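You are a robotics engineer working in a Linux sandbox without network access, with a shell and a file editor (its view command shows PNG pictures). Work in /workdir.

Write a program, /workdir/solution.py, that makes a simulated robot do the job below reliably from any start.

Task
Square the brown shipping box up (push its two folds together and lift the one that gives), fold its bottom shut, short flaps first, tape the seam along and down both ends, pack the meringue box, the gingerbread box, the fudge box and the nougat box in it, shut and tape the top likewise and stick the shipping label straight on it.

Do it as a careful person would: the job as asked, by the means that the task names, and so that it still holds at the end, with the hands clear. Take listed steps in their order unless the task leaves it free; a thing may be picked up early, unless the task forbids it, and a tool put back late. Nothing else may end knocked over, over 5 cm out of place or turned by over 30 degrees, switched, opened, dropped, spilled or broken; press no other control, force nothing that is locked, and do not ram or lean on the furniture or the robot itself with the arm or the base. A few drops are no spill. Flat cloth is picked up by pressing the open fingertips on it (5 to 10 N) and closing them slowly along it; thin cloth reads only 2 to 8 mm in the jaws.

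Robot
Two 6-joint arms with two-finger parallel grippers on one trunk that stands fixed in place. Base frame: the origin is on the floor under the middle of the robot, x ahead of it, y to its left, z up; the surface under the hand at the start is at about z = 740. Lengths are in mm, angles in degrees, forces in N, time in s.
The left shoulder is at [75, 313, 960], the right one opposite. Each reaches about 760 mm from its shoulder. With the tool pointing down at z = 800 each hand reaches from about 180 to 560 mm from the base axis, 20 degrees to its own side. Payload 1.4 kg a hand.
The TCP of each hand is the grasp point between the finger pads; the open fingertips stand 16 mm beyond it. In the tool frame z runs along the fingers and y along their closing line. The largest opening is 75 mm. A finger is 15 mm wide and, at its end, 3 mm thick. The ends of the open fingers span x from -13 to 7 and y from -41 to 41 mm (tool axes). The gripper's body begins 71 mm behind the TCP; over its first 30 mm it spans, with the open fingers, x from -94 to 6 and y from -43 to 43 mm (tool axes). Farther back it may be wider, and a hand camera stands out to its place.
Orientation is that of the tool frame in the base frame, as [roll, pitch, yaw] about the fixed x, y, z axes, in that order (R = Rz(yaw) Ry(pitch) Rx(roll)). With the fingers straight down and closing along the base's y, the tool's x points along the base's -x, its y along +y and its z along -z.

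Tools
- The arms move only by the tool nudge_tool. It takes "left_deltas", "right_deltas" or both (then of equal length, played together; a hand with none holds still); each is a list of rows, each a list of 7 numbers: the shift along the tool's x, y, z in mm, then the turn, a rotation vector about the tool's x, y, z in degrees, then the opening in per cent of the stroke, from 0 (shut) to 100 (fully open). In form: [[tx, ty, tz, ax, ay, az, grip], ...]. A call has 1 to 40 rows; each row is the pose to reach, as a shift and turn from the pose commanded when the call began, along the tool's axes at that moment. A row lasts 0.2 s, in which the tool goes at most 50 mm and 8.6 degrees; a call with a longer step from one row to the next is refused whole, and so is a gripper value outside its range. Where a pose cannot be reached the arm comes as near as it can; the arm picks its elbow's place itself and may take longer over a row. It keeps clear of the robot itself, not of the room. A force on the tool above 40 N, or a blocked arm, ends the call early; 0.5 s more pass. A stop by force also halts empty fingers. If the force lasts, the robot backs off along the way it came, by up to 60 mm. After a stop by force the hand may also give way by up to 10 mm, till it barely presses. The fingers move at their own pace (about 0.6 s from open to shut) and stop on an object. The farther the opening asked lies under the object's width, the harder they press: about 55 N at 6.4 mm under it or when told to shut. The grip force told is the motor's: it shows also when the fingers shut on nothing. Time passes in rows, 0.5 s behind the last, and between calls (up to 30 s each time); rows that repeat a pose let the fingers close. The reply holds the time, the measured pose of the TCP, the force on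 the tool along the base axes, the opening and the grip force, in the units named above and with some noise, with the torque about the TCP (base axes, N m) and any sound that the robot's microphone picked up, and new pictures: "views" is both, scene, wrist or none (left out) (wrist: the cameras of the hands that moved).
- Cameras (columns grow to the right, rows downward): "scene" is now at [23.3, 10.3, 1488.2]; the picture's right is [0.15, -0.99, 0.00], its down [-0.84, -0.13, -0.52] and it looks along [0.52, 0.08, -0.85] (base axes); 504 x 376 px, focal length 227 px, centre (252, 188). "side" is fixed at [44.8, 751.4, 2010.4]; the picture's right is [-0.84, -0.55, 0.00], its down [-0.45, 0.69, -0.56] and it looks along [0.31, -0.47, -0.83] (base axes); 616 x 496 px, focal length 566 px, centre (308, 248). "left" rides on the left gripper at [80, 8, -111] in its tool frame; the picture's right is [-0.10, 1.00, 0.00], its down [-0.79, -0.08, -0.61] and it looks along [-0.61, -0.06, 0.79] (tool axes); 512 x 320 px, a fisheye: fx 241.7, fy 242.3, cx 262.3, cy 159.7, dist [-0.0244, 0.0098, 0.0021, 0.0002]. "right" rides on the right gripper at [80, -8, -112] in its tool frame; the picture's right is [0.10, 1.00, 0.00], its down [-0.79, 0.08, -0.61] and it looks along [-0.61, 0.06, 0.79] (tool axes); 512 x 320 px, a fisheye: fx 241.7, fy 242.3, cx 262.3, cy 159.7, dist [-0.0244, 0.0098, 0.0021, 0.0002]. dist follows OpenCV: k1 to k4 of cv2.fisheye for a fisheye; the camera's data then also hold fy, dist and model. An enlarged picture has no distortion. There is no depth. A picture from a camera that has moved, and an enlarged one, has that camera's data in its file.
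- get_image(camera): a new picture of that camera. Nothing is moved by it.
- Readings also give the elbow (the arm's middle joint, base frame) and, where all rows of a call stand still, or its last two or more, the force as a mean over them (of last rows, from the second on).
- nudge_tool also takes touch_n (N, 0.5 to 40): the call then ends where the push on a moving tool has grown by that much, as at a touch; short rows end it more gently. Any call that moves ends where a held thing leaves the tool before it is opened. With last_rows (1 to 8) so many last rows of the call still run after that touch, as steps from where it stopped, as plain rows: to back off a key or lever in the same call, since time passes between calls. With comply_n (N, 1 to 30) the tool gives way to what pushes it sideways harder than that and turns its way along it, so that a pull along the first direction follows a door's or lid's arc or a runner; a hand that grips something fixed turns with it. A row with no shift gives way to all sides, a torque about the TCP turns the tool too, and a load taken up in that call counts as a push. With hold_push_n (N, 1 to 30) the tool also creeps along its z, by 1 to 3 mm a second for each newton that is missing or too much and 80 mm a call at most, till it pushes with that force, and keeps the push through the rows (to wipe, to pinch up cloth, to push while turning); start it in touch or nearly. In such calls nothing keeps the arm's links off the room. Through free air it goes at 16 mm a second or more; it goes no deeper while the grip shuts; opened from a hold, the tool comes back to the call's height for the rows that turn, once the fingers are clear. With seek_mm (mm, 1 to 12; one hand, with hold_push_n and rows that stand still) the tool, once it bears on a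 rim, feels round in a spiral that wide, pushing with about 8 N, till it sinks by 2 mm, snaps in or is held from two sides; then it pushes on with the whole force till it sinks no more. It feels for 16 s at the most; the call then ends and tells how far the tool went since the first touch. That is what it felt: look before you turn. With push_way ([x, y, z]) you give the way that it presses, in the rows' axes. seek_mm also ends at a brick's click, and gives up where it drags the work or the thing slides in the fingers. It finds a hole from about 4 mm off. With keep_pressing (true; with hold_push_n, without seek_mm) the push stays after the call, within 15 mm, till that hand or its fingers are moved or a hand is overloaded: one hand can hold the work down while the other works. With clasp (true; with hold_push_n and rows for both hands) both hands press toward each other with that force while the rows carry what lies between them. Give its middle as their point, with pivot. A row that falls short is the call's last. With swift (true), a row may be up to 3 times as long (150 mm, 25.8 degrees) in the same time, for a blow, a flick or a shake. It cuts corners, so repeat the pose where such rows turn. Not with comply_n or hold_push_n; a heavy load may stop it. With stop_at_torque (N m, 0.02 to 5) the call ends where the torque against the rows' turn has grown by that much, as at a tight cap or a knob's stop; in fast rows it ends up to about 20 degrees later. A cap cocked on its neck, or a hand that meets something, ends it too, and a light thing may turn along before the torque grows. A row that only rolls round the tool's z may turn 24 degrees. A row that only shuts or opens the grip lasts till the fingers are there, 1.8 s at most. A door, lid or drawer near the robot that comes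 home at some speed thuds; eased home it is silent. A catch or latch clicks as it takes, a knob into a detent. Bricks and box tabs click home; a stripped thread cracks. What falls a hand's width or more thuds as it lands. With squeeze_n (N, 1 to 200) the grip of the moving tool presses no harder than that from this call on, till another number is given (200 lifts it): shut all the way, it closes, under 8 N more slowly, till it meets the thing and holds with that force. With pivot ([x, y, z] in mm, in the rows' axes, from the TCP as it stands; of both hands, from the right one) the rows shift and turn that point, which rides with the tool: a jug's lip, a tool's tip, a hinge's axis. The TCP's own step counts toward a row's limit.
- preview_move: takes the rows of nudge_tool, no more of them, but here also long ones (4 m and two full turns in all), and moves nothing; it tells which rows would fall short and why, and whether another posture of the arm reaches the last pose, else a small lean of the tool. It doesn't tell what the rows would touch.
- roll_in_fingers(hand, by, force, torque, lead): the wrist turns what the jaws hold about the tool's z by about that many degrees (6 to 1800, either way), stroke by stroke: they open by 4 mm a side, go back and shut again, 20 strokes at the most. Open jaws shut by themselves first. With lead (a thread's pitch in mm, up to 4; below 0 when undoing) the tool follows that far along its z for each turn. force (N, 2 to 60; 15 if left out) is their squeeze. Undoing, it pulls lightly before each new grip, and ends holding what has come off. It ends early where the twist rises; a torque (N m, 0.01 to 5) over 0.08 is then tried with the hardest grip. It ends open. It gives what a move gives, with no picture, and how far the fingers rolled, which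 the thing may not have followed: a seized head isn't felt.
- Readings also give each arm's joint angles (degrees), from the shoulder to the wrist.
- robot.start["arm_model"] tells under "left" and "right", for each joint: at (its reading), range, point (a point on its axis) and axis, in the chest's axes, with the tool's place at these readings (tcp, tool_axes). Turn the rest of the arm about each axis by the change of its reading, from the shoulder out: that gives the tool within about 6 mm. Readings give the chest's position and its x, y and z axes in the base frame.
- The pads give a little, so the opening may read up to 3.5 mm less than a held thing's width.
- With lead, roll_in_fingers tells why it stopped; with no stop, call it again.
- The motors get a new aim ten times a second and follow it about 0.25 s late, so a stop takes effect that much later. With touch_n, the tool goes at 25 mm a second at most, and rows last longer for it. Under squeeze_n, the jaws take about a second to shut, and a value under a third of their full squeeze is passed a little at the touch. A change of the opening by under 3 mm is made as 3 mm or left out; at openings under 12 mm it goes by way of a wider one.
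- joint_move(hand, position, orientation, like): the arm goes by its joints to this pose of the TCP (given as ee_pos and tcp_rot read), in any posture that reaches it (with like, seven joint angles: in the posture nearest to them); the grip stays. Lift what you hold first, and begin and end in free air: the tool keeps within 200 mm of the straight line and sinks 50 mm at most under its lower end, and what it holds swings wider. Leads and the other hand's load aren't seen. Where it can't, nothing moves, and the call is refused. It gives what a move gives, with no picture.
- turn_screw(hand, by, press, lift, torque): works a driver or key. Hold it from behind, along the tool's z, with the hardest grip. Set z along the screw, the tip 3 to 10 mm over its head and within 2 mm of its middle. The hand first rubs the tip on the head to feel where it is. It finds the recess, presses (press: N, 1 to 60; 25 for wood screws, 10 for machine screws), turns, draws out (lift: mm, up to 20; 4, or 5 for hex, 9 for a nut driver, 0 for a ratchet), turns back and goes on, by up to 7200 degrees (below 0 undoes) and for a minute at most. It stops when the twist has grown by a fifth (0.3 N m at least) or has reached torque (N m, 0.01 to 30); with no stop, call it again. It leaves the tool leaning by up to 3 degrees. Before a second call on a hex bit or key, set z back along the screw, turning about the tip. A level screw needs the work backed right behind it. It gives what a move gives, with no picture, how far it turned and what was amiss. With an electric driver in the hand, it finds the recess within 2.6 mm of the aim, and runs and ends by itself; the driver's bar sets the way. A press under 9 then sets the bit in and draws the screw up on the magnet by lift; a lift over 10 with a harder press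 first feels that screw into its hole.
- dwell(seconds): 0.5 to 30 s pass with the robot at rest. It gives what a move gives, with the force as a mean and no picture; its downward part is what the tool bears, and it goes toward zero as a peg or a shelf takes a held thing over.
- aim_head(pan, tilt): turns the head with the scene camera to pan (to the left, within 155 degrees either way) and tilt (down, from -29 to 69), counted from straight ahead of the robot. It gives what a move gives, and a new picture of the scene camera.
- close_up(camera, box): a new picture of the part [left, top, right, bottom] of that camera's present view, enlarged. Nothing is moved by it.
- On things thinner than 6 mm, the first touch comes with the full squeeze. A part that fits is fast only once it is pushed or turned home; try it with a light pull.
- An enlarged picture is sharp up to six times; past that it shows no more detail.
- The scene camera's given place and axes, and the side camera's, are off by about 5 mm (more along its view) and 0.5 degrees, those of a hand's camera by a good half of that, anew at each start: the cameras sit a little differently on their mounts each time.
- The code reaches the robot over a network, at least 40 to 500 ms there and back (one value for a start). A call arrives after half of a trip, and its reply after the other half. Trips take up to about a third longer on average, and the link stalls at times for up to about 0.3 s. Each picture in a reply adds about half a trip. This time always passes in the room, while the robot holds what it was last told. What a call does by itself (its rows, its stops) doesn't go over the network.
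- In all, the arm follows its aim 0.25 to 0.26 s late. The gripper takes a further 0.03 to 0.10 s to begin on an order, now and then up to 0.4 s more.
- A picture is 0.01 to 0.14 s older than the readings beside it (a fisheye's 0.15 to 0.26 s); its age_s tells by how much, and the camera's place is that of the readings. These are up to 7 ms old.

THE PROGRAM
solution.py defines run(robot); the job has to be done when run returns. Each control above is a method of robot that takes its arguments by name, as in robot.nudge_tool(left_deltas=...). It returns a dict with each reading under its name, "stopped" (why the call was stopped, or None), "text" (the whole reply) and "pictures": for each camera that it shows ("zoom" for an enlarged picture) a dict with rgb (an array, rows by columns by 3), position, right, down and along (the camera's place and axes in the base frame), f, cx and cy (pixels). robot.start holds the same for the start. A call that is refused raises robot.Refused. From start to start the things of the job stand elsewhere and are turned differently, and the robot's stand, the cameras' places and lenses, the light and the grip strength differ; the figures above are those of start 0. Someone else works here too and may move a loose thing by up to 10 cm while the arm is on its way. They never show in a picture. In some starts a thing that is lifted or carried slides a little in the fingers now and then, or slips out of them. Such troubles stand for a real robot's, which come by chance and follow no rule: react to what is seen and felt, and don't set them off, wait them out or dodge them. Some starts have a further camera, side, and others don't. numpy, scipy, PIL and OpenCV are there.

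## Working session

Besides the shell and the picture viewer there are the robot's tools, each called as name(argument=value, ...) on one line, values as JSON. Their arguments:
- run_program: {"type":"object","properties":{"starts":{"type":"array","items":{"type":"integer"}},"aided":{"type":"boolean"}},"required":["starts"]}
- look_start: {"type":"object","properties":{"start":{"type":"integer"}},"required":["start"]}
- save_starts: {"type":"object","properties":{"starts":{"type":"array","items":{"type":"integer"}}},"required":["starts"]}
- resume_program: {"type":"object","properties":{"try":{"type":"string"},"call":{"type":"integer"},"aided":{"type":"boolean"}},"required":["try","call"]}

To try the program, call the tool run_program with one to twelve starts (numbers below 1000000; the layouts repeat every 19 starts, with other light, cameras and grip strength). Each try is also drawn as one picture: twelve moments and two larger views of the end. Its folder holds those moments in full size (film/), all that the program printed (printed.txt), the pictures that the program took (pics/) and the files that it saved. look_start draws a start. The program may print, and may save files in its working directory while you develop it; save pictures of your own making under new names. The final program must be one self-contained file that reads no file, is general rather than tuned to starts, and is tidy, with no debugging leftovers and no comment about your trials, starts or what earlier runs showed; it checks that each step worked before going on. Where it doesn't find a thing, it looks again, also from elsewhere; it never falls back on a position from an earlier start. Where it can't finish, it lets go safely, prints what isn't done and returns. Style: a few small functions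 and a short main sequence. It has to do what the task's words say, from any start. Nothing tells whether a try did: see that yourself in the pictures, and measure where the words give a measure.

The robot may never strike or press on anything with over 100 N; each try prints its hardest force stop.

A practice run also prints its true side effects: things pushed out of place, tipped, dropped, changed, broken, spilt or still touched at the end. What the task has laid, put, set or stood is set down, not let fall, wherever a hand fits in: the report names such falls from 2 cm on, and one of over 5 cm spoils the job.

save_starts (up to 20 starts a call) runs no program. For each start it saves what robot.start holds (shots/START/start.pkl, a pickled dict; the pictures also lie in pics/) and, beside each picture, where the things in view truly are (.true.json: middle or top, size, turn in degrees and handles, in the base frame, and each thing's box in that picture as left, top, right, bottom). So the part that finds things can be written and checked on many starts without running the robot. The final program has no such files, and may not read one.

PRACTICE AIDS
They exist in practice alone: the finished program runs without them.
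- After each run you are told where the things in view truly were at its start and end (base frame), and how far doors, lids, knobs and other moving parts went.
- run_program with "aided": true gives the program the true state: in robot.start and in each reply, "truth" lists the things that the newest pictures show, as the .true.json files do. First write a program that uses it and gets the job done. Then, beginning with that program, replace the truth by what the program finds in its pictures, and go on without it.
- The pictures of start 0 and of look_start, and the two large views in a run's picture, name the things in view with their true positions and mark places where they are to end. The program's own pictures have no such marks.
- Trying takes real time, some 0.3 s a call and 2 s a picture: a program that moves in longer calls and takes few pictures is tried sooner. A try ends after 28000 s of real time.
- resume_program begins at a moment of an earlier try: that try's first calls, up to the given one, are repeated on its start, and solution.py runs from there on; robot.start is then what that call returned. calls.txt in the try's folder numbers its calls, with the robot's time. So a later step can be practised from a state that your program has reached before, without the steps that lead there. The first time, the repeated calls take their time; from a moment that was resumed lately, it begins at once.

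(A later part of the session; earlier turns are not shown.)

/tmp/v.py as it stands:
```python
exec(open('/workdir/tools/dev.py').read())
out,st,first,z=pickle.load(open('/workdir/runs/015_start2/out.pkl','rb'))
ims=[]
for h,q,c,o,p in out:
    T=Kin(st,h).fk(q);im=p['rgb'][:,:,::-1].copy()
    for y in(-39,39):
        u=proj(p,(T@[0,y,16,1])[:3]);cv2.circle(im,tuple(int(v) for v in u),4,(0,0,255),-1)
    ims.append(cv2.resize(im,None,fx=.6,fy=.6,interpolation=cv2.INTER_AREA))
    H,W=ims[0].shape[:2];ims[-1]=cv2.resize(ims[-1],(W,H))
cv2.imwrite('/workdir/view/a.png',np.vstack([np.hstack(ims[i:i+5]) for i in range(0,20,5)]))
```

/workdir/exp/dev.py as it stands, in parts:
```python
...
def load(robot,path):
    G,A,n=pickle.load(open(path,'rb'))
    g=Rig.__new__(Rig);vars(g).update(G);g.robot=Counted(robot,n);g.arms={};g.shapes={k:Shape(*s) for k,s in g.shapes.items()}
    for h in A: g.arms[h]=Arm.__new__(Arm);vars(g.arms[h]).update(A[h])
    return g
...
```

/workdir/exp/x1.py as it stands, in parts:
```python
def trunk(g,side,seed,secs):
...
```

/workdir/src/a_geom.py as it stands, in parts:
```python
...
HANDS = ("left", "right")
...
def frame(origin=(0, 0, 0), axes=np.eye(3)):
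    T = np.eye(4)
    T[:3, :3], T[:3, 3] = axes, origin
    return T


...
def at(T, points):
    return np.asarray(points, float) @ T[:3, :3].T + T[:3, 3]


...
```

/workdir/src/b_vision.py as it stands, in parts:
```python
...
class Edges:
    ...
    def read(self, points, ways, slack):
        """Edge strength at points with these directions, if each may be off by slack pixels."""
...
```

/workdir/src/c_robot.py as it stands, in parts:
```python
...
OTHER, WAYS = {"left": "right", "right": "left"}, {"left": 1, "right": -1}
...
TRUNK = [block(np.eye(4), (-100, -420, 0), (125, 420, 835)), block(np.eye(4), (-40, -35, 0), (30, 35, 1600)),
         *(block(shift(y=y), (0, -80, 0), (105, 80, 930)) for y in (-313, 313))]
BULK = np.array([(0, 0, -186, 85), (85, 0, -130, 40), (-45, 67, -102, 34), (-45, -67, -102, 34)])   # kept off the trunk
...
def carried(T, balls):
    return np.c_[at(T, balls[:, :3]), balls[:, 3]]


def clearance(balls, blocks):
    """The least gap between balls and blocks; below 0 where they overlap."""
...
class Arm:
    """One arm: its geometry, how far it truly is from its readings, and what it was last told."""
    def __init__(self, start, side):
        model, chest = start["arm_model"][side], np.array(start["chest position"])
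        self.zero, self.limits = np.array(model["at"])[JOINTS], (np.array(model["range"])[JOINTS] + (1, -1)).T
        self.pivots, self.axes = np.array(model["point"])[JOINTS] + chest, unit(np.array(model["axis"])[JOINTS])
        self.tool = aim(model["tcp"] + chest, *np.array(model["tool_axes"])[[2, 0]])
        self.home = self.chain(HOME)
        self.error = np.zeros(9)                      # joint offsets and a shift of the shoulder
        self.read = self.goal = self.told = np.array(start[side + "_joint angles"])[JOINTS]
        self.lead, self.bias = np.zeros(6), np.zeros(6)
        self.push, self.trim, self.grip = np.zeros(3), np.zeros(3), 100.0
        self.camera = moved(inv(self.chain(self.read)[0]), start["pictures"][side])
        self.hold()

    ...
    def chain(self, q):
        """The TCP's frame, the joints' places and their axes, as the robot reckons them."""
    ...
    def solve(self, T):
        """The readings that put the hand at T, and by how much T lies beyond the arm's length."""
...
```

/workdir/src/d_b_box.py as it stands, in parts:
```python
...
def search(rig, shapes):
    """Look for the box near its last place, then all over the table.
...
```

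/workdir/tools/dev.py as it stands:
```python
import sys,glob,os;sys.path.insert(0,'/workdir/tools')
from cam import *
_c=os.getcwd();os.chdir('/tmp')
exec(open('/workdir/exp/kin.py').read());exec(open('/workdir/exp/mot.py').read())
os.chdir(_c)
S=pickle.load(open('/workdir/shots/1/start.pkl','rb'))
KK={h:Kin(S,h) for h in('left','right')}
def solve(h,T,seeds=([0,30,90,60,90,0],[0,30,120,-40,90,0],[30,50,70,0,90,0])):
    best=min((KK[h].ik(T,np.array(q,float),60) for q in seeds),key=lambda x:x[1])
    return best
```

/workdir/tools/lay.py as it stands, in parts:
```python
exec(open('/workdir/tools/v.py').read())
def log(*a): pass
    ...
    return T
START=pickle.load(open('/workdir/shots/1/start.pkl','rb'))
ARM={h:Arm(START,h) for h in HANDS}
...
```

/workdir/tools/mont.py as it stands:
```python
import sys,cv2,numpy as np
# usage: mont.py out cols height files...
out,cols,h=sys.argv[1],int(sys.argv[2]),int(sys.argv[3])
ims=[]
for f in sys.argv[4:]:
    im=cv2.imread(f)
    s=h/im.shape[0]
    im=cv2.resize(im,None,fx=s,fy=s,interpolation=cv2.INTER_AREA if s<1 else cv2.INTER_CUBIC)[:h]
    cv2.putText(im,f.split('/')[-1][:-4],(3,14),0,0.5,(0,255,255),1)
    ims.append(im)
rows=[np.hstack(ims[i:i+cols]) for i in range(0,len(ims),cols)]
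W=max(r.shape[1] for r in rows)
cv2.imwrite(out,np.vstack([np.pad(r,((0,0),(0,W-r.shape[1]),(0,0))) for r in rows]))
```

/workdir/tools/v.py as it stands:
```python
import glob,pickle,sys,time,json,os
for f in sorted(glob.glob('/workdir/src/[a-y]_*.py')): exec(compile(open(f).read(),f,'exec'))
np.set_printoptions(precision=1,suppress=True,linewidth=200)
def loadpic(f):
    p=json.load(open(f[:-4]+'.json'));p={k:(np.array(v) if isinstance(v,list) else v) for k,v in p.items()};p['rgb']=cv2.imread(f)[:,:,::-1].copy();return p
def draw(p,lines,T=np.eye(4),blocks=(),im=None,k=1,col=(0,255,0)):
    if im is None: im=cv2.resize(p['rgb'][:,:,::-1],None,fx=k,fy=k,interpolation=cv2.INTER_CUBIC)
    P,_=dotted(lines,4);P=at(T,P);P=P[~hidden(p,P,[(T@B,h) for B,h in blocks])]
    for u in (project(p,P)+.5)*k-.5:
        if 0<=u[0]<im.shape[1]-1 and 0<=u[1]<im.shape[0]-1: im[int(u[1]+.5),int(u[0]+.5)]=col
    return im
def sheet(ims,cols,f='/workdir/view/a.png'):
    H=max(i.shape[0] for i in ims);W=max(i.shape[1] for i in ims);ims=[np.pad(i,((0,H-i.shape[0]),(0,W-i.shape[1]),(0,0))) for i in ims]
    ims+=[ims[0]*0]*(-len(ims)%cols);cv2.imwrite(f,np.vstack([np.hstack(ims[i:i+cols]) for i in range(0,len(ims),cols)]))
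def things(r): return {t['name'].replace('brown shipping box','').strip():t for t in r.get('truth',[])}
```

```bash
cd /workdir && cat src/h_gun.py; grep STOP runs/097_start17/log.txt | head -1; sed -n 38,56p runs/097_start17/calls.txt | cut -c1-200; ls runs/097_start17 runs/097_start17/s
```

```text
# ---------------------------------------------------------------- the tape gun

GUN_BALLS = [(-48, 0, 0, 22), (-10, 0, 0, 22), (30, 0, 0, 22), (*ROLL, 60), (185, -10, 0, 36), (*ROLLER, 28)]
WIELD = hand((45, 0, -10), 0, 88, 180)                # the right hand's grasp for taping
VISE = turn(X, 180) @ hand((0, 0, -10), 0, 90, 180)   # the left hand's, from the other side
SWAP = aim((330, 0, 1130), -Y, X)                     # where the grasp is changed


def carrying(rig):
    """The right hand's grasp in which it reaches the gun's place on the table."""
    return easiest([hand((38, 0, -10), 0, pitch) for pitch in (72, 80, 62, 54)], lambda grasp: rig.trouble(
        "right", [shift(z=z) @ rig.places[GUN] @ grasp for z in (0, 110)], rig.around(GUN), 46))


def bear_gun(rig, side, grasp):
    check(17 < rig.opening(side) < 26, "the gun isn't in the fingers")
    rig.arms[side].hold(GUN, grasp, GUN_BALLS, ((100, 8, 0), 5.3), ROLLER)


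def see_gun(rig, side):
    """Look how far the gun has slipped along the pads, between which it also rocks; returns its pose."""
    arm, shape = rig.arms[side], SHAPES[GUN]
    rig.rest()
    guess = rig.pose(side) @ inv(arm.grasp)
    gun, fit = locate(Edges(rig.look(*middle(guess, shape))), shape.lines, guess, (12, 3, 10, 0, 12, 2), shape.solids,
                      rig.blocks())
    log("see gun", side, (inv(guess) @ gun)[:3, 3], rotvec(inv(guess) @ gun), round(fit, 2))
    check(fit > 0.3, "the gun can't be made out in the hand")
    slip = inv(guess) @ gun
    bear_gun(rig, side, inv(frame(slip[:3, 3] * (1, 0, 1)) @ turn(Y, rotvec(slip)[1])) @ arm.grasp)
    return gun


def hand_over(rig, giver, grasp):
    """Let the other hand take the gun in the air."""
    taker = OTHER[giver]
    rig.travel({giver: SWAP @ rig.arms[giver].grasp})
    rig.settle(giver)
    T = see_gun(rig, giver) @ grasp
    rig.grip({taker: 52})
    rig.travel({taker: T @ shift(z=-65)})
    rig.settle(taker)
    rig.move({taker: T}, 50)
    rig.settle(taker)
    rig.grip({taker: 0})
    bear_gun(rig, taker, grasp)
    rig.arms[giver].hold()
    rig.ease({side: rig.goal(side) for side in HANDS})
    rig.grip({giver: 52})
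    rig.move({giver: rig.goal(giver) @ shift(z=-65)}, 80)


def lift_gun(rig):
    gun = find(rig, GUN)
    grasp = carrying(rig)
    rig.grip({"right": 46})
    rig.travel({"right": shift(z=110) @ gun @ grasp})
    T = rig.remember(GUN, confirm(rig, GUN, "right"), SHAPES[GUN]) @ grasp
    rig.move({"right": shift(z=45) @ T})
    rig.settle("right")
    rig.move({"right": T}, 50)
    rig.settle("right")
    rig.grip({"right": 0})
    bear_gun(rig, "right", grasp)
    rig.ease({"right": [shift(z=20) @ T, shift(-15, 0, 120) @ T]})


def hold_gun(rig, grasp):
    """Get the gun into the right hand in this grasp, with the left hand for a vise."""
    left, right = (rig.arms[side] for side in HANDS)
    if GUN not in (left.thing, right.thing):
        lift_gun(rig)
    for _ in range(3):
        if right.thing == GUN:
            rig.travel({"right": SWAP @ right.grasp})
            see_gun(rig, "right")
            far, angle = apart(right.grasp, grasp)
            if far < 14 and angle < 9:
                return rig.park("left")
            hand_over(rig, "right", shift(min(right.grasp[0, 3] - 46, 0)) @ VISE)
        hand_over(rig, "left", grasp)
    raise Miss("the gun doesn't sit right in the hand")


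def put_gun(rig):
    """Lay the gun back in its place."""
    home, arm = rig.places[GUN], rig.arms["right"]
    hold_gun(rig, carrying(rig))
    T = home @ arm.grasp
    rig.travel({"right": shift(z=110) @ T})
    rig.move({"right": shift(z=22) @ T}, 100)
    rig.settle("right")
    rig.move({"right": T}, 25)
    arm.hold()
    rig.ease({"right": T})
    rig.rest()
    rig.grip({"right": 46})
    rig.move({"right": shift(z=90) @ T}, 100)
    rig.park()
    far, angle = apart(find(rig, GUN), home)
    rig.remember(GUN, home, SHAPES[GUN])
    check(far < 25 and angle < 15, "the gun doesn't lie in its place")
STOP stopped in row 5 (left hand): the arm was blocked; the commanded pose is now the measured one [] [(array([ 32.7, -24.1, 141.2, -30.9,  33.9, -87.7]), array([ 0.6, -1.3, -3.3, -8.9,  0.9, -3.3]), [-1.4, 1.0, -0.4]), (array([ 23.5,  -1.1, 125.8, -34.5,  42.2,  91.1]), array([ 0.3, -0.2,  1.1, -0.4,  0.4, -3.1]), [-0.1, -0.5, -1.1])]
38 65.1 s nudge_tool
39 67.0 s nudge_tool
40 68.4 s nudge_tool
41 69.7 s nudge_tool
42 71.0 s nudge_tool
43 72.2 s nudge_tool
44 74.5 s nudge_tool
45 76.4 s nudge_tool
46 78.7 s nudge_tool
47 79.9 s joint_move
48 81.0 s joint_move
49 81.4 s close_up
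50 82.6 s joint_move
51 83.7 s joint_move
52 88.2 s nudge_tool
53 91.8 s nudge_tool
54 92.9 s joint_move
55 93.3 s close_up
56 94.6 s joint_move
runs/097_start17:
calls.txt
ck
film
film.png
log.txt
pics
printed.txt
s
solution.py

runs/097_start17/s:
0049.png
0055.png
0060.png
0075.png
```

```bash
cd /workdir && cat src/m_main.py; sed -n 236,252p src/c_robot.py; grep -h STOP runs/09[4-7]*/log.txt | grep -v "STOP None" | cut -c1-420
```

```text
# ---------------------------------------------------------------- the job

def look_round(rig):
    """Park the arms, learn the head's height over the table from the flat box, and find the things."""
    for side in HANDS:
        rig.anchor(side)
    rig.swing(dict.fromkeys(HANDS, PARKED))
    rig.camera = rig.note(rig.robot.aim_head(pan=0, tilt=55))["pictures"]["scene"]
    bench, _ = find_lying(rig, (3,))
    shape = lying(2)
    seen, _ = locate(Edges(rig.look(bench[:3, 3], 165)), shape.lines, bench, (12, 12, 18, 1, 1, 1), shape.solids, rig.blocks())
    rig.camera_error = shift(z=TABLE - seen[2, 3]) @ rig.camera_error
    log("camera z", TABLE - seen[2, 3])
    for name in SHAPES:
        find(rig, name)


def closing(end, lower):
    return [(f"fold the {end}'s short flaps", fold_short, lower), (f"fold the {end}'s long flaps", fold_long, lower),
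            (f"tape the {end}", tape, lower), ("put the tape gun back", put_gun)]


STEPS = [("find the things", look_round), *((f"calibrate the {side} arm", calibrate, side) for side in HANDS),
         ("square the box up", square_up), ("stand it bottom up", stand_up), *closing("bottom", OPEN),
         ("turn the box over", turn_over), *((f"pack the {name}", pack, name) for name in SWEETS),
         *closing("top", SHUT), ("stick the label on", stick_label)]


TRIES = 4


def attempt(rig, step, *arguments):
    """Try a step up to four times, with the hands drawn back in between; returns what went wrong last, if it failed."""
    trouble = None
    for _ in range(TRIES):
        try:
            if trouble:
                rig.withdraw()
            step(rig, *arguments)
            return None
        except (Miss, rig.robot.Refused) as miss:
            log("MISS", step.__name__, miss)
            trouble = str(miss)
    return trouble


def run(robot):
    rig = Rig(robot)
    for i, (name, step, *arguments) in enumerate(STEPS):
        trouble = attempt(rig, step, *arguments)
        if trouble:
            attempt(rig, Rig.withdraw)
            if GUN in (arm.thing for arm in rig.arms.values()):
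                attempt(rig, put_gun)
            print(f"Stopped, because {trouble}. Not done:", "; ".join(name for name, *_ in STEPS[i:]))
            return

    def play(self, commands, **options):
        """Send equally long lists of joint commands as rows, split where a step is too long."""
        rows = {side: [] for side in commands}
        for step in zip(*commands.values()):
            ends = {side: ((rows[side] or [self.arms[side].told])[-1], q) for side, q in zip(commands, step)}
            size = max(np.max(np.array(apart(*map(self.arms[side].pose, pair))) / (46, 7.8))
                       for side, pair in ends.items())
            for side, (a, b) in ends.items():
                rows[side] += list(np.linspace(a, b, int(size) + 2)[1:])
        for first in range(0, len(rows[side]), 40):
            deltas = {}
            for side in rows:
                arm, part = self.arms[side], rows[side][first:first + 40]
                base = inv(arm.chain(arm.told)[0])
                deltas[side + "_deltas"] = [[*D[:3, 3].tolist(), *rotvec(D).tolist(), arm.grip]
                                            for D in (base @ arm.chain(q)[0] for q in part)]
STOP stopped in row 22 (right hand): the arm was blocked; the commanded pose is now the measured one []
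STOP stopped in row 22 (right hand): the arm was blocked; the commanded pose is now the measured one []
STOP stopped in row 18 (right hand): the arm was blocked; the commanded pose is now the measured one []
STOP stopped in row 3 (left hand): the arm was blocked; the commanded pose is now the measured one []
STOP stopped in row 5 (left hand): the arm was blocked; the commanded pose is now the measured one []
STOP stopped in row 5 (left hand): the arm was blocked; the commanded pose is now the measured one []
STOP stopped in row 5 (left hand): the arm was blocked; the commanded pose is now the measured one []
STOP stopped in row 5 (left hand): the arm was blocked; the commanded pose is now the measured one []
STOP stopped in row 5 (left hand): the arm was blocked; the commanded pose is now the measured one []
STOP stopped in row 5 (left hand): the force on the tool passed its limit at 40 N (the readings are from after the stop); the commanded pose is now the measured one [] [(array([18.1, 65.8, 62.7, 45.7, 50.2,  0.6]), array([ 2.4,  1.4,  1.8, -2.5, -6.4,  2.7]), [-0.7, -1.6, -0.5]), (array([ 16.9,  16. , 103.7,  40.8,  74. ,  39.6]), array([-0.6, -0.2,  1.7, -1.1,  0.2, -1.3]), [-0.4, -1.1, 0.4])]
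STOP stopped in row 5 (left hand): the arm was blocked; the commanded pose is now the measured one [] [(array([ 32.7, -24.1, 141.2, -30.9,  33.9, -87.7]), array([ 0.6, -1.3, -3.3, -8.9,  0.9, -3.3]), [-1.4, 1.0, -0.4]), (array([ 23.5,  -1.1, 125.8, -34.5,  42.2,  91.1]), array([ 0.3, -0.2,  1.1, -0.4,  0.4, -3.1]), [-0.1, -0.5, -1.1])]
STOP stopped in row 13 (left hand): the force on the tool passed its limit at 40 N (the readings are from after the stop); the commanded pose is now the measured one [] [(array([-42.,   0.,  95.,  75.,  90.,   0.]), array([-63.5,   7.8,  -9. ,  52. ,  57.2,  61.8]), [0.9, -1.0, -2.7])]
STOP stopped in row 18 (left hand): the force on the tool passed its limit at 40 N (the readings are from after the stop); the commanded pose is now the measured one [] [(array([ 24.1,   9.9,  43.7,  58.5,  26.5, -68.3]), array([ -1.8,  -1.3, -15.4,  -7.1,  -4.9,   7.8]), [5.8, 0.9, 1.3])]
STOP stopped in row 13 (left hand): the arm was blocked; the commanded pose is now the measured one [] [(array([ 33.2, -22.4, 141.5, -33.1,  34.7, -89.9]), array([ -5.1, -14.5,  75.2, -96.3, -15. , -13.8]), [-4.0, 5.4, -13.0])]
STOP stopped in row 3 (left hand): the arm was blocked (hand on something outside); the commanded pose is now the measured one [] [(array([ 2.1, 61.6, 57.6, 61.3, 89.9, -4.9]), array([ -0.5,  11.1,   4.4, -15.5,   2.2,  -0.9]), [-1.5, 0.1, 4.1])]
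STOP stopped in row 5 (left hand): the force on the tool passed its limit at 40 N (the readings are from after the stop); the commanded pose is now the measured one [] [(array([ 22.1,  35.6, 122.2, -18.2,  94.7,  11.7]), array([ -1.3,   5.4,   0. , -10.2,   2.2,  -0.4]), [1.5, -1.4, -0.4])]
```

```bash
cd /workdir && grep -n -B3 -A2 STOP runs/096_start17/log.txt | cut -c1-200 | tail -50; grep -l "was blocked" runs/*/log.txt; grep -n -B4 -A1 "was blocked" runs/09[0-5]*/log.txt | cut -c1-220 | head -60
```

```text
25-easiest 20 [25, 85, 16] 5.9
26-confirm shipping box [-1.3  0.9] 0.43 [-1.1  1. ] 0.43
27-touch -10 {'left': -0.8, 'right': -1.7}
28:STOP None ["left hand out of reach, approached as far as the arm can: row 9 (row 9: the arm would meet the robot's body; short by 11.0 mm and 0.0 degrees)"]
29-outside [-8.  10.2 -1.8]
30-#52 outside |  | in None None | tips [291.7  -8.7 749.9] [ 481.1 -236.2  746.7] | F [ 0  0 -1] [-4  0 -2]
--
171-easiest 0  0.0
172-see gun right [4.4 2.2 2.3] [-0.  -1.  -3.3] 0.75
173-see gun right [ 1.6 -2.  -0.8] [ 0.   0.4 -3. ] 0.75
174:STOP stopped in row 3 (left hand): the arm was blocked; the commanded pose is now the measured one []
175-MISS put_gun stopped in row 3 (left hand): the arm was blocked; the commanded pose is now the measured one
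176-#466 miss! |  | in None None | tips [ 323.2   -8.4 1082.1] [ 370.5  -52.3 1127. ] | F [0 0 0] [1 0 0]
177-route left 24 (0, 29) 25.001100232933183 17.117984469099966
178-easiest 0  0.0
179-route left 13 (np.float64(3.308831161686193), 26) 17.117984469099966 99.27717643157433
180:STOP stopped in row 5 (left hand): the arm was blocked; the commanded pose is now the measured one []
181-MISS put_gun stopped in row 5 (left hand): the arm was blocked; the commanded pose is now the measured one
182-#478 miss! |  | in None None | tips [ 321.2   -9.5 1078.5] [ 259.5 -482.7  997.7] | F [ 0  0 -1] [0 0 0]
183-route left 15 (np.float64(3.00815663252736), 22) 99.27953695528223 17.117984469099966
184-easiest 0  0.0
185-route left 13 (np.float64(3.308831161686193), 26) 17.117984469099966 99.27717643157433
186:STOP stopped in row 5 (left hand): the arm was blocked; the commanded pose is now the measured one []
187-MISS put_gun stopped in row 5 (left hand): the arm was blocked; the commanded pose is now the measured one
188-GAVE UP
--
192-== 17 put_gun call 490 t=1048 17:57
193-easiest 0  0.0
194-route left 13 (np.float64(3.308831161686193), 26) 17.117984469099966 99.27717643157433
195:STOP stopped in row 5 (left hand): the arm was blocked; the commanded pose is now the measured one []
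196-MISS put_gun stopped in row 5 (left hand): the arm was blocked; the commanded pose is now the measured one
197-#494 miss! |  | in None None | tips [ 322.    -7.6 1075.1] [ 259.9 -482.2  998.2] | F [-1  1 -1] [0 0 0]
198-route left 15 (np.float64(2.997728846602641), 22) 99.2750080561324 17.117984469099966
199-easiest 0  0.0
200-route left 13 (np.float64(3.308831161686193), 26) 17.117984469099966 99.27717643157433
201:STOP stopped in row 5 (left hand): the arm was blocked; the commanded pose is now the measured one []
202-MISS put_gun stopped in row 5 (left hand): the arm was blocked; the commanded pose is now the measured one
203-#501 miss! |  | in None None | tips [ 321.5   -7.7 1076.1] [ 259.9 -482.2  998.2] | F [1 0 0] [0 0 0]
204-route left 15 (np.float64(2.9467825652228825), 23) 99.27575161297491 17.117984469099966
205-easiest 0  0.0
206-route left 13 (np.float64(3.308831161686193), 26) 17.117984469099966 99.27717643157433
207:STOP stopped in row 5 (left hand): the arm was blocked; the commanded pose is now the measured one []
208-MISS put_gun stopped in row 5 (left hand): the arm was blocked; the commanded pose is now the measured one
209-GAVE UP
runs/044_start1/log.txt
runs/066_start1/log.txt
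runs/069_start1/log.txt
runs/072_start1/log.txt
runs/078_start1/log.txt
runs/092_start2/log.txt
runs/094_start7/log.txt
runs/096_start17/log.txt
runs/097_start17/log.txt
runs/097_start2/log.txt
runs/092_start2/log.txt-14-touch -10 {'right': 1.7}
runs/092_start2/log.txt-15---- 61 45 0 15
runs/092_start2/log.txt-16-#24 start! | bw=178 lw=2 rw=2 | in [312.0, 129.0, 824.0] -83.0 | tips [258.6 476.6 999.8] [432.8  20.5 752.8] | F [4 2 2] [ 3  2 11]
runs/092_start2/log.txt-17-#27 go 45 0 moved [57.4  2.1 -1.9] F [-1.5 -0.7 -9.6]! | bw=178 lw=2 rw=2 | in [312.0, 128.0, 825.0] -83.0 | tips [ 258.6  476.6 1000.3] [490.2  22.7 750.9] | F [3 3 2] [-4 -4 12]
runs/092_start2/log.txt:18:STOP stopped in row 9 (right hand): the arm was blocked (hand on something outside); the commanded pose is now the measured one []
runs/092_start2/log.txt:19:MISS exp stopped in row 9 (right hand): the arm was blocked (hand on something outside); the commanded pose is now the measured one
runs/092_start2/log.txt-20-GAVE UP
--
runs/094_start7/log.txt-38-search 3 [575.2 105.5 740. ] -6.8 0.5 0.92 3:1.50 11:1.25 20:1.09
runs/094_start7/log.txt-39-easiest 2  29.9
runs/094_start7/log.txt-40-room [430.   65.5] 0.0 38 30
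runs/094_start7/log.txt-41-easiest 8 [-35, 66] 12.7
runs/094_start7/log.txt:42:STOP stopped in row 22 (right hand): the arm was blocked; the commanded pose is now the measured one []
runs/094_start7/log.txt:43:MISS square_up stopped in row 22 (right hand): the arm was blocked; the commanded pose is now the measured one
runs/094_start7/log.txt-44-#78 miss! | bw=178 lw=2 rw=2 | in [545.0, 185.0, 824.0] -97.0 | tips [547.  170.9 835.1] [521.2  44.4 821. ] | F [ 0  0 -1] [5 3 1]
--
runs/094_start7/log.txt-48-search 3 [575.  105.7 740. ] -6.9 0.5 0.92 3:1.50 11:1.26 20:1.08
runs/094_start7/log.txt-49-easiest 0  30.0
runs/094_start7/log.txt-50-room [430.   55.7] 0.0 35 30
runs/094_start7/log.txt-51-easiest 8 [-35, 66] 12.6
runs/094_start7/log.txt:52:STOP stopped in row 22 (right hand): the arm was blocked; the commanded pose is now the measured one []
runs/094_start7/log.txt:53:MISS square_up stopped in row 22 (right hand): the arm was blocked; the commanded pose is now the measured one
runs/094_start7/log.txt-54-GAVE UP
--
runs/094_start7/log.txt-56-#92 miss! | bw=178 lw=2 rw=2 | in [545.0, 185.0, 824.0] -97.0 | tips [546.1 170.8 833.9] [536.3  52.3 846. ] | F [0 0 0] [0 2 1]
runs/094_start7/log.txt-57-UNREACH 1 right 4 [34.1 74.7 15.3 68.1 96.9 39.3]
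runs/094_start7/log.txt-58-UNREACH 2 right 4 [34.1 74.8 15.2 68.3 96.9 39.3]
runs/094_start7/log.txt-59-UNREACH 3 right 4 [34.1 74.8 15.1 68.5 96.9 39.3]
runs/094_start7/log.txt:60:STOP stopped in row 18 (right hand): the arm was blocked; the commanded pose is now the measured one []
runs/094_start7/log.txt:61:MISS withdraw stopped in row 18 (right hand): the arm was blocked; the commanded pose is now the measured one
runs/094_start7/log.txt-62-#102 miss! |  | in [545.0, 185.0, 824.0] -97.0 | tips [258.6 481.4 999.2] [ 252.3 -493.9  987.4] | F [0 1 0] [-4  4 -4]
```

```bash
cd /workdir && cat m.sh; ls runs/097_start0/s; python3 tools/mont.py view/a.png 3 400 runs/097_start0/s/{0113,0116,0118,0122,0150,0154}.png
```

```text
#!/bin/bash
# m.sh RUN from to [cols height]: montage of dev shots between two call numbers
cd /workdir; d=$(ls -d runs/$1* | head -1); python3 tools/mont.py view/a.png ${4:-5} ${5:-300} $(for f in $d/s/*.png; do n=$((10#$(basename $f .png))); [ $n -ge $2 -a $n -le $3 ] && echo $f; done)
0031.png
0063.png
0067.png
0071.png
0073.png
0075.png
0077.png
0079.png
0081.png
0083.png
0107.png
0109.png
0111.png
0113.png
0116.png
0118.png
0122.png
0148.png
0150.png
0152.png
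0154.png
0156.png
0163.png
```

View /workdir/view/a.png

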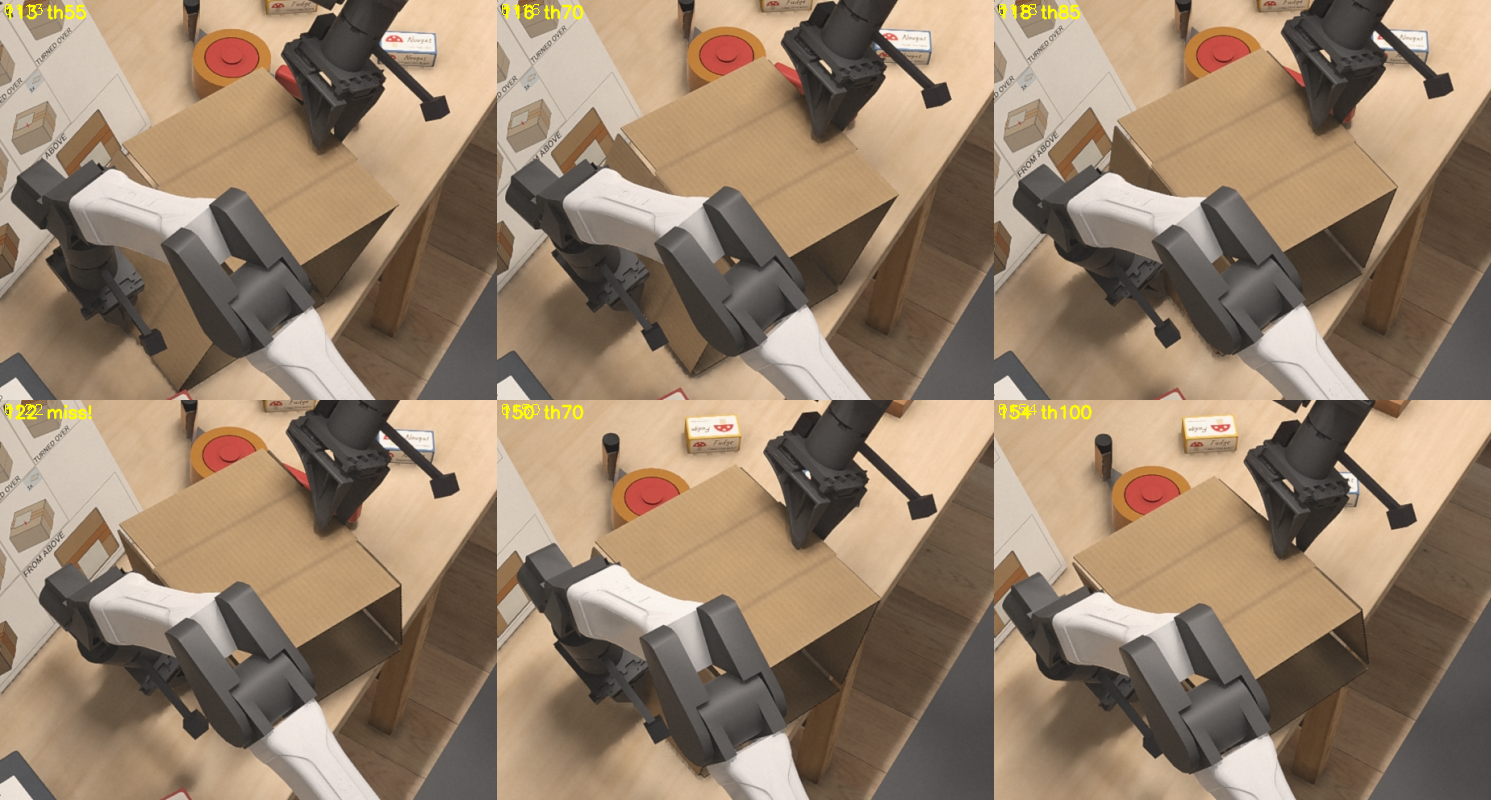

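```bash
cd /workdir && ls runs/097_start6/s; head -32 runs/097_start6/log.txt | cut -c1-200; python3 tools/mont.py view/a.png 3 400 $(ls runs/097_start6/s/* | sed -n '1p') runs/097_start6/s/{0111,0130,0183,0202}.png runs/097_start2/s/0154.png
```

```text
0033.png
0068.png
0072.png
0076.png
0078.png
0080.png
0082.png
0084.png
0086.png
0088.png
0095.png
0111.png
0130.png
0163.png
0167.png
0171.png
0173.png
0175.png
0177.png
0179.png
0181.png
0183.png
0202.png
== 0 look_round call 0 t=0 18:09
search 3 [ 358.1 -100.6  740. ] -28.6 0.36 0.96 3:1.36
search 3 [ 358.8 -100.2  740. ] -28.7 0.46 0.89 3:1.46
search 3 [ 357.6 -100.8  740. ] -28.7 0.42 0.96 3:1.42
camera z -8.102483029421364
found shipping label [534.1 196.1 815. ] -14.4 0.85 0.95
found tape gun [ 394.7 -396.1  769. ] 16.5 0.78 0.8
found meringue box [252.6 182.1 740. ] 122.0 0.59 0.86
found gingerbread box [359.1 204.7 740. ] -63.7 0.66 0.8
found fudge box [ 274.7 -554.8  740. ] -24.2 0.52 0.83
found nougat box [ 465.5 -537.3  740. ] -60.4 0.68 0.94
== 1 calibrate call 17 t=6 18:09
== 2 calibrate call 17 t=6 18:09
== 3 square_up call 17 t=6 18:09
search 3 [ 355.3 -100.1  740. ] -29.0 0.46 0.93 3:1.46 11:1.25 20:1.08
easiest 53  1.6
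room [405.  -70.1] -8.0 34 0
easiest 0 [0, 75] 0.0
confirm shipping box [0.9 0.5] 0.57 [0.9 0.6] 0.57
touch -10 {'left': 2.8, 'right': -2.0}
#33 slid! |  | in None None | tips [420.2   2.9 753.5] [ 415.7 -129.3  753.3] | F [ 5 -4  6] [-5 -1  3]
search 3 [399.5 -71.1 740. ] -15.5 0.48 0.92 3:1.48
room [405.  -70.1] -8.0 0 0
easiest 0 [155, 0] 0.0
easiest 0 [-30, 85, 24] 0.0
confirm shipping box [0.6 1.4] 0.44 [0.9 1.1] 0.44
touch -10 {'left': 2.2, 'right': -1.1}
STOP None ["left hand out of reach, approached as far as the arm can: row 7 (row 7: the arm would meet the robot's body; short by 8.0 mm and 0.0 degrees)"] [(array([ 67.7,  28.5, 128.7,   9.5, 102.9, 
outside [4.9 5.8 7.4]
STOP None ["left hand out of reach, approached as far as the arm can: row 1 (row 1: the arm would meet the robot's body; short by 15.0 mm and 1.0 degrees)"] [(array([ 66.4,  29.3, 127.3,   9.9, 102.7,
at [4.4 6.3 7. ]
at [11.8 -0.6 -3.3]
```

View /workdir/view/a.png

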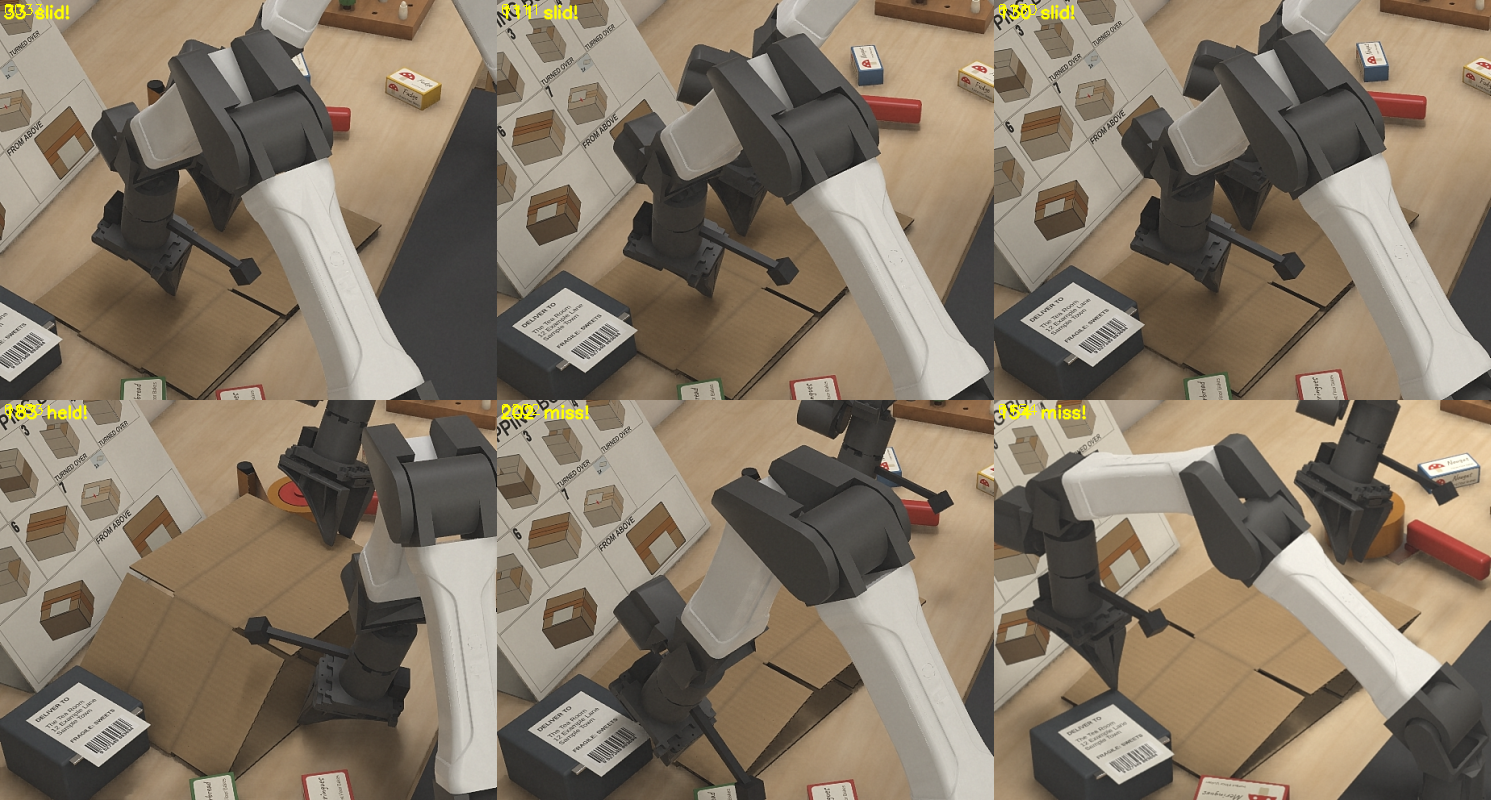

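```bash
cd /workdir && cat > /tmp/tr.py <<'EOF'
exec(open('tools/v.py').read())
import re
def log(*a):pass
D=[]
for s,lay in ((20,1),(39,1)):
    for i,(side,T,d,q,r) in enumerate(pickle.load(open(f'runs/097_start{s}/trunk.pkl','rb'))):
        t=r['text'];m=re.search(r'fall short: row ([\d, ]+)\(row (\d+): ([^;]*);',t)
        if not m: D.append((side,i%2,T,d,None,'none'));continue
        rows=[int(x) for x in m.group(1).replace(',',' ').split()]
        # last run of consecutive rows
        k=rows[-1]
        while k-1 in rows:k-=1
        D.append((side,i%2,T,d,k-8 if rows[-1]==37 and k>8 else -1,m.group(3)))
from collections import Counter
print(Counter((x[5],x[4] is not None and x[4]>0) for x in D))
pickle.dump(D,open('/tmp/trD.pkl','wb'))
for x in D[:10]:print(x[0],x[1],x[3],x[4],x[5])
st=pickle.load(open('shots/1/start.pkl','rb'));print(st['arm_model']['left'])
EOF
python3 /tmp/tr.py
```

```text
Counter({("the arm would meet the robot's body", True): 653, ("the arm would meet the robot's body", False): 145, ('none', False): 120, ('joint 6 at its end (1 is at the shoulder)', False): 6, ('joint 6 at its end (1 is at the shoulder)', True): 2})
left 0 [ 0.  0. -1.] 17 the arm would meet the robot's body
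left 1 [ 0.  0. -1.] -1 the arm would meet the robot's body
left 0 [-1.  0.  0.] 13 the arm would meet the robot's body
left 1 [-1.  0.  0.] None none
left 0 [-1.  0.  0.] 7 the arm would meet the robot's body
left 1 [-1.  0.  0.] 6 the arm would meet the robot's body
left 0 [-1.  0.  0.] 5 the arm would meet the robot's body
left 1 [-1.  0.  0.] 6 the arm would meet the robot's body
left 0 [-1.  0.  0.] 14 the arm would meet the robot's body
left 1 [-1.  0.  0.] -1 the arm would meet the robot's body
{'at': [-51.9, 22.36, 0.0, 83.36, 73.34, 90.54, -50.95], 'range': [[-148.0, 173.0], [-88.0, 118.0], [0.0, 0.0], [2.0, 175.0], [-88.0, 88.0], [2.0, 178.0], [-118.0, 118.0]], 'point': [[60.0, 300.0, -40.9], [72.4, 315.7, 0.0], [72.4, 315.7, 0.0], [134.3, 394.7, 244.2], [289.9, 593.1, 235.5], [315.0, 625.2, 162.2], [290.7, 594.8, 126.3]], 'axis': [[0.0, 0.0, -1.0], [-0.787, 0.617, 0.0], [0.0, 0.0, 0.0], [-0.787, 0.617, 0.0], [-0.787, 0.617, 0.0], [0.6169, 0.7869, 0.0164], [-0.0027, -0.0187, 0.9998]], 'slides': [False, False, False, False, False, False, False], 'tcp': [247.0, 596.5, -4.8], 'tool_axes': [[-0.9999, -0.0166, -0.003], [-0.0167, 0.9997, 0.0187], [0.0027, 0.0187, -0.9998]]}
```

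```bash
cd /workdir && cat > /tmp/tr2.py <<'EOF'
exec(open('tools/v.py').read())
def log(*a):pass
from scipy.optimize import minimize,differential_evolution
D=pickle.load(open('/tmp/trD.pkl','rb'))
print(len(D))
# data: mirror right to left? keep as is; trunk symmetric
B=[];FREEP=[];HIT=[]
for side,g,T,d,k,why in D:
    if 'joint' in why: continue
    if k is None: FREEP.append((frame(87*d)@T,g))
    elif k>0: B.append((frame(3*(k-.5)*d)@T,g,d))
    else: HIT.append((T,g))
P=np.array([b[0] for b in B]);G=np.array([b[1] for b in B]);d=np.array([b[2] for b in B])
gap=np.array([clearance(carried(T,BULK),TRUNK) for T in P])
print(np.percentile(gap,[0,5,25,50,75,95,100]))
import matplotlib;matplotlib.use('Agg');import matplotlib.pyplot as plt
fig,ax=plt.subplots(3,3,figsize=(18,15))
for a,(n,p) in zip(ax,(('wrist',(0,0,-186)),('cam',(85,0,-130)),('tip',(0,0,0)))):
    W=np.array([at(T,p) for T in P]);
    a[0].scatter(W[:,0],W[:,2],c=np.abs(W[:,1]),s=8,cmap='jet');a[0].set_title(n+' x,z')
    a[1].scatter(np.abs(W[:,1]),W[:,0],c=W[:,2],s=8,cmap='jet');a[1].set_title(n+' |y|,x')
    a[2].scatter(np.abs(W[:,1]),gap,c=W[:,2],s=8,cmap='jet')
    for b in a:b.grid()
plt.tight_layout();plt.savefig('view/a.png',dpi=80)
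pickle.dump((P,G,d,FREEP,HIT),open('/tmp/trB.pkl','wb'))
EOF
python3 /tmp/tr2.py
```

```text
926
[-53.4 -30.7 -10.6   5.6  15.5  26.2  42.8]Traceback (most recent call last):
  File "/tmp/tr2.py", line 16, in <module>
    import matplotlib;matplotlib.use('Agg');import matplotlib.pyplot as plt
    ^^^^^^^^^^^^^^^^^
ModuleNotFoundError: No module named 'matplotlib'
```

View /workdir/view/a.png

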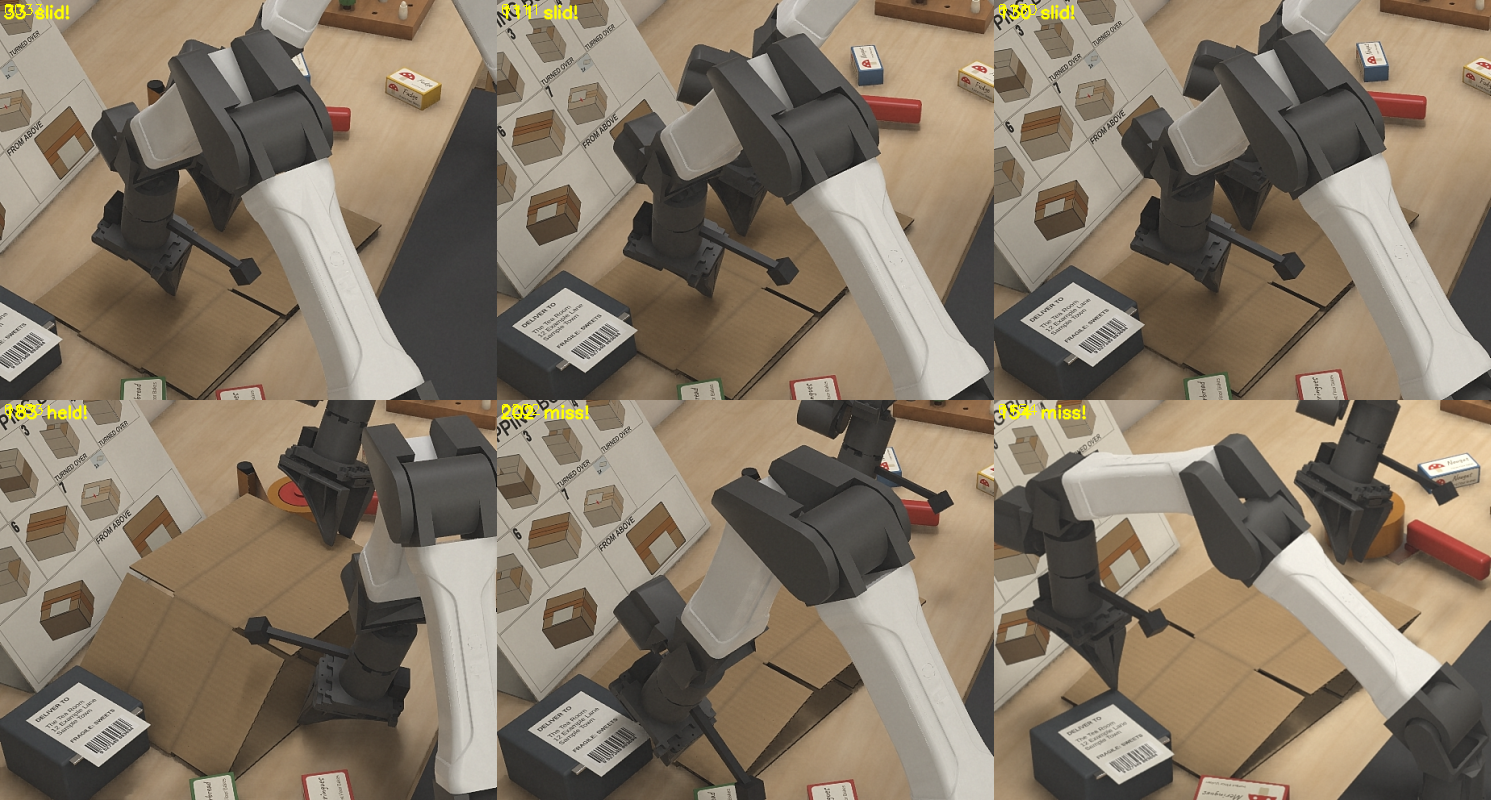

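```bash
cd /workdir && nproc && cat > /tmp/tr3.py <<'EOF'
exec(open('tools/v.py').read())
def log(*a):pass
D=pickle.load(open('/tmp/trD.pkl','rb'));st=pickle.load(open('shots/1/start.pkl','rb'))
A={s:Arm(st,s) for s in HANDS}
R=[]
for side,g,T,d,k,why in D:
    if 'joint' in why: continue
    if k is None: P,kind=frame(87*d)@T,1
    elif k>0: P,kind=frame(3*(k-.5)*d)@T,0
    else: P,kind=T,-1
    q,b=A[side].solve(P);_,piv,ax=A[side].chain(q)
    R.append((P,kind,g,piv,ax,WAYS[side],d[0],q))
pickle.dump(R,open('/tmp/trR.pkl','wb'))
def sc(x,y,c,w=520,h=420,t=''):
    im=np.full((h,w,3),255,np.uint8);x0,x1,y0,y1=x.min()-5,x.max()+5,y.min()-5,y.max()+5
    U=lambda v:int((v-x0)/(x1-x0)*(w-1));V=lambda v:int((y1-v)/(y1-y0)*(h-1))
    for v in np.arange(np.ceil(x0/50)*50,x1,50): cv2.line(im,(U(v),0),(U(v),h),(220,)*3);cv2.putText(im,'%d'%v,(U(v),h-4),0,.4,(0,0,0))
    for v in np.arange(np.ceil(y0/25)*25,y1,25): cv2.line(im,(0,V(v)),(w,V(v)),(220,)*3);cv2.putText(im,'%d'%v,(2,V(v)),0,.4,(0,0,0))
    C=cv2.applyColorMap(((c-c.min())/(np.ptp(c)+1e-9)*255).astype(np.uint8)[:,None],cv2.COLORMAP_JET)[:,0]
    for a,b,k in zip(x,y,C): cv2.circle(im,(U(a),V(b)),2,k.tolist(),-1)
    cv2.putText(im,t+' c %.0f..%.0f'%(c.min(),c.max()),(60,14),0,.5,(0,0,0));return im
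B=[r for r in R if r[1]==0];ims=[]
gap=np.array([clearance(carried(r[0],BULK),TRUNK) for r in B])
for n,p in (('wrist',(0,0,-186)),('cam',(85,0,-130)),('mid',(-45,0,-100))):
    W=np.array([at(r[0],p) for r in B]);y=np.array([r[5] for r in B])*W[:,1]
    ims+=[sc(W[:,0],W[:,2],y,t=n+' x,z'),sc(y,W[:,0],W[:,2],t=n+' y,x'),sc(y,gap,W[:,2],t='y,gap')]
sheet(ims,3)
EOF
python3 /tmp/tr3.py
```

```text
2
```

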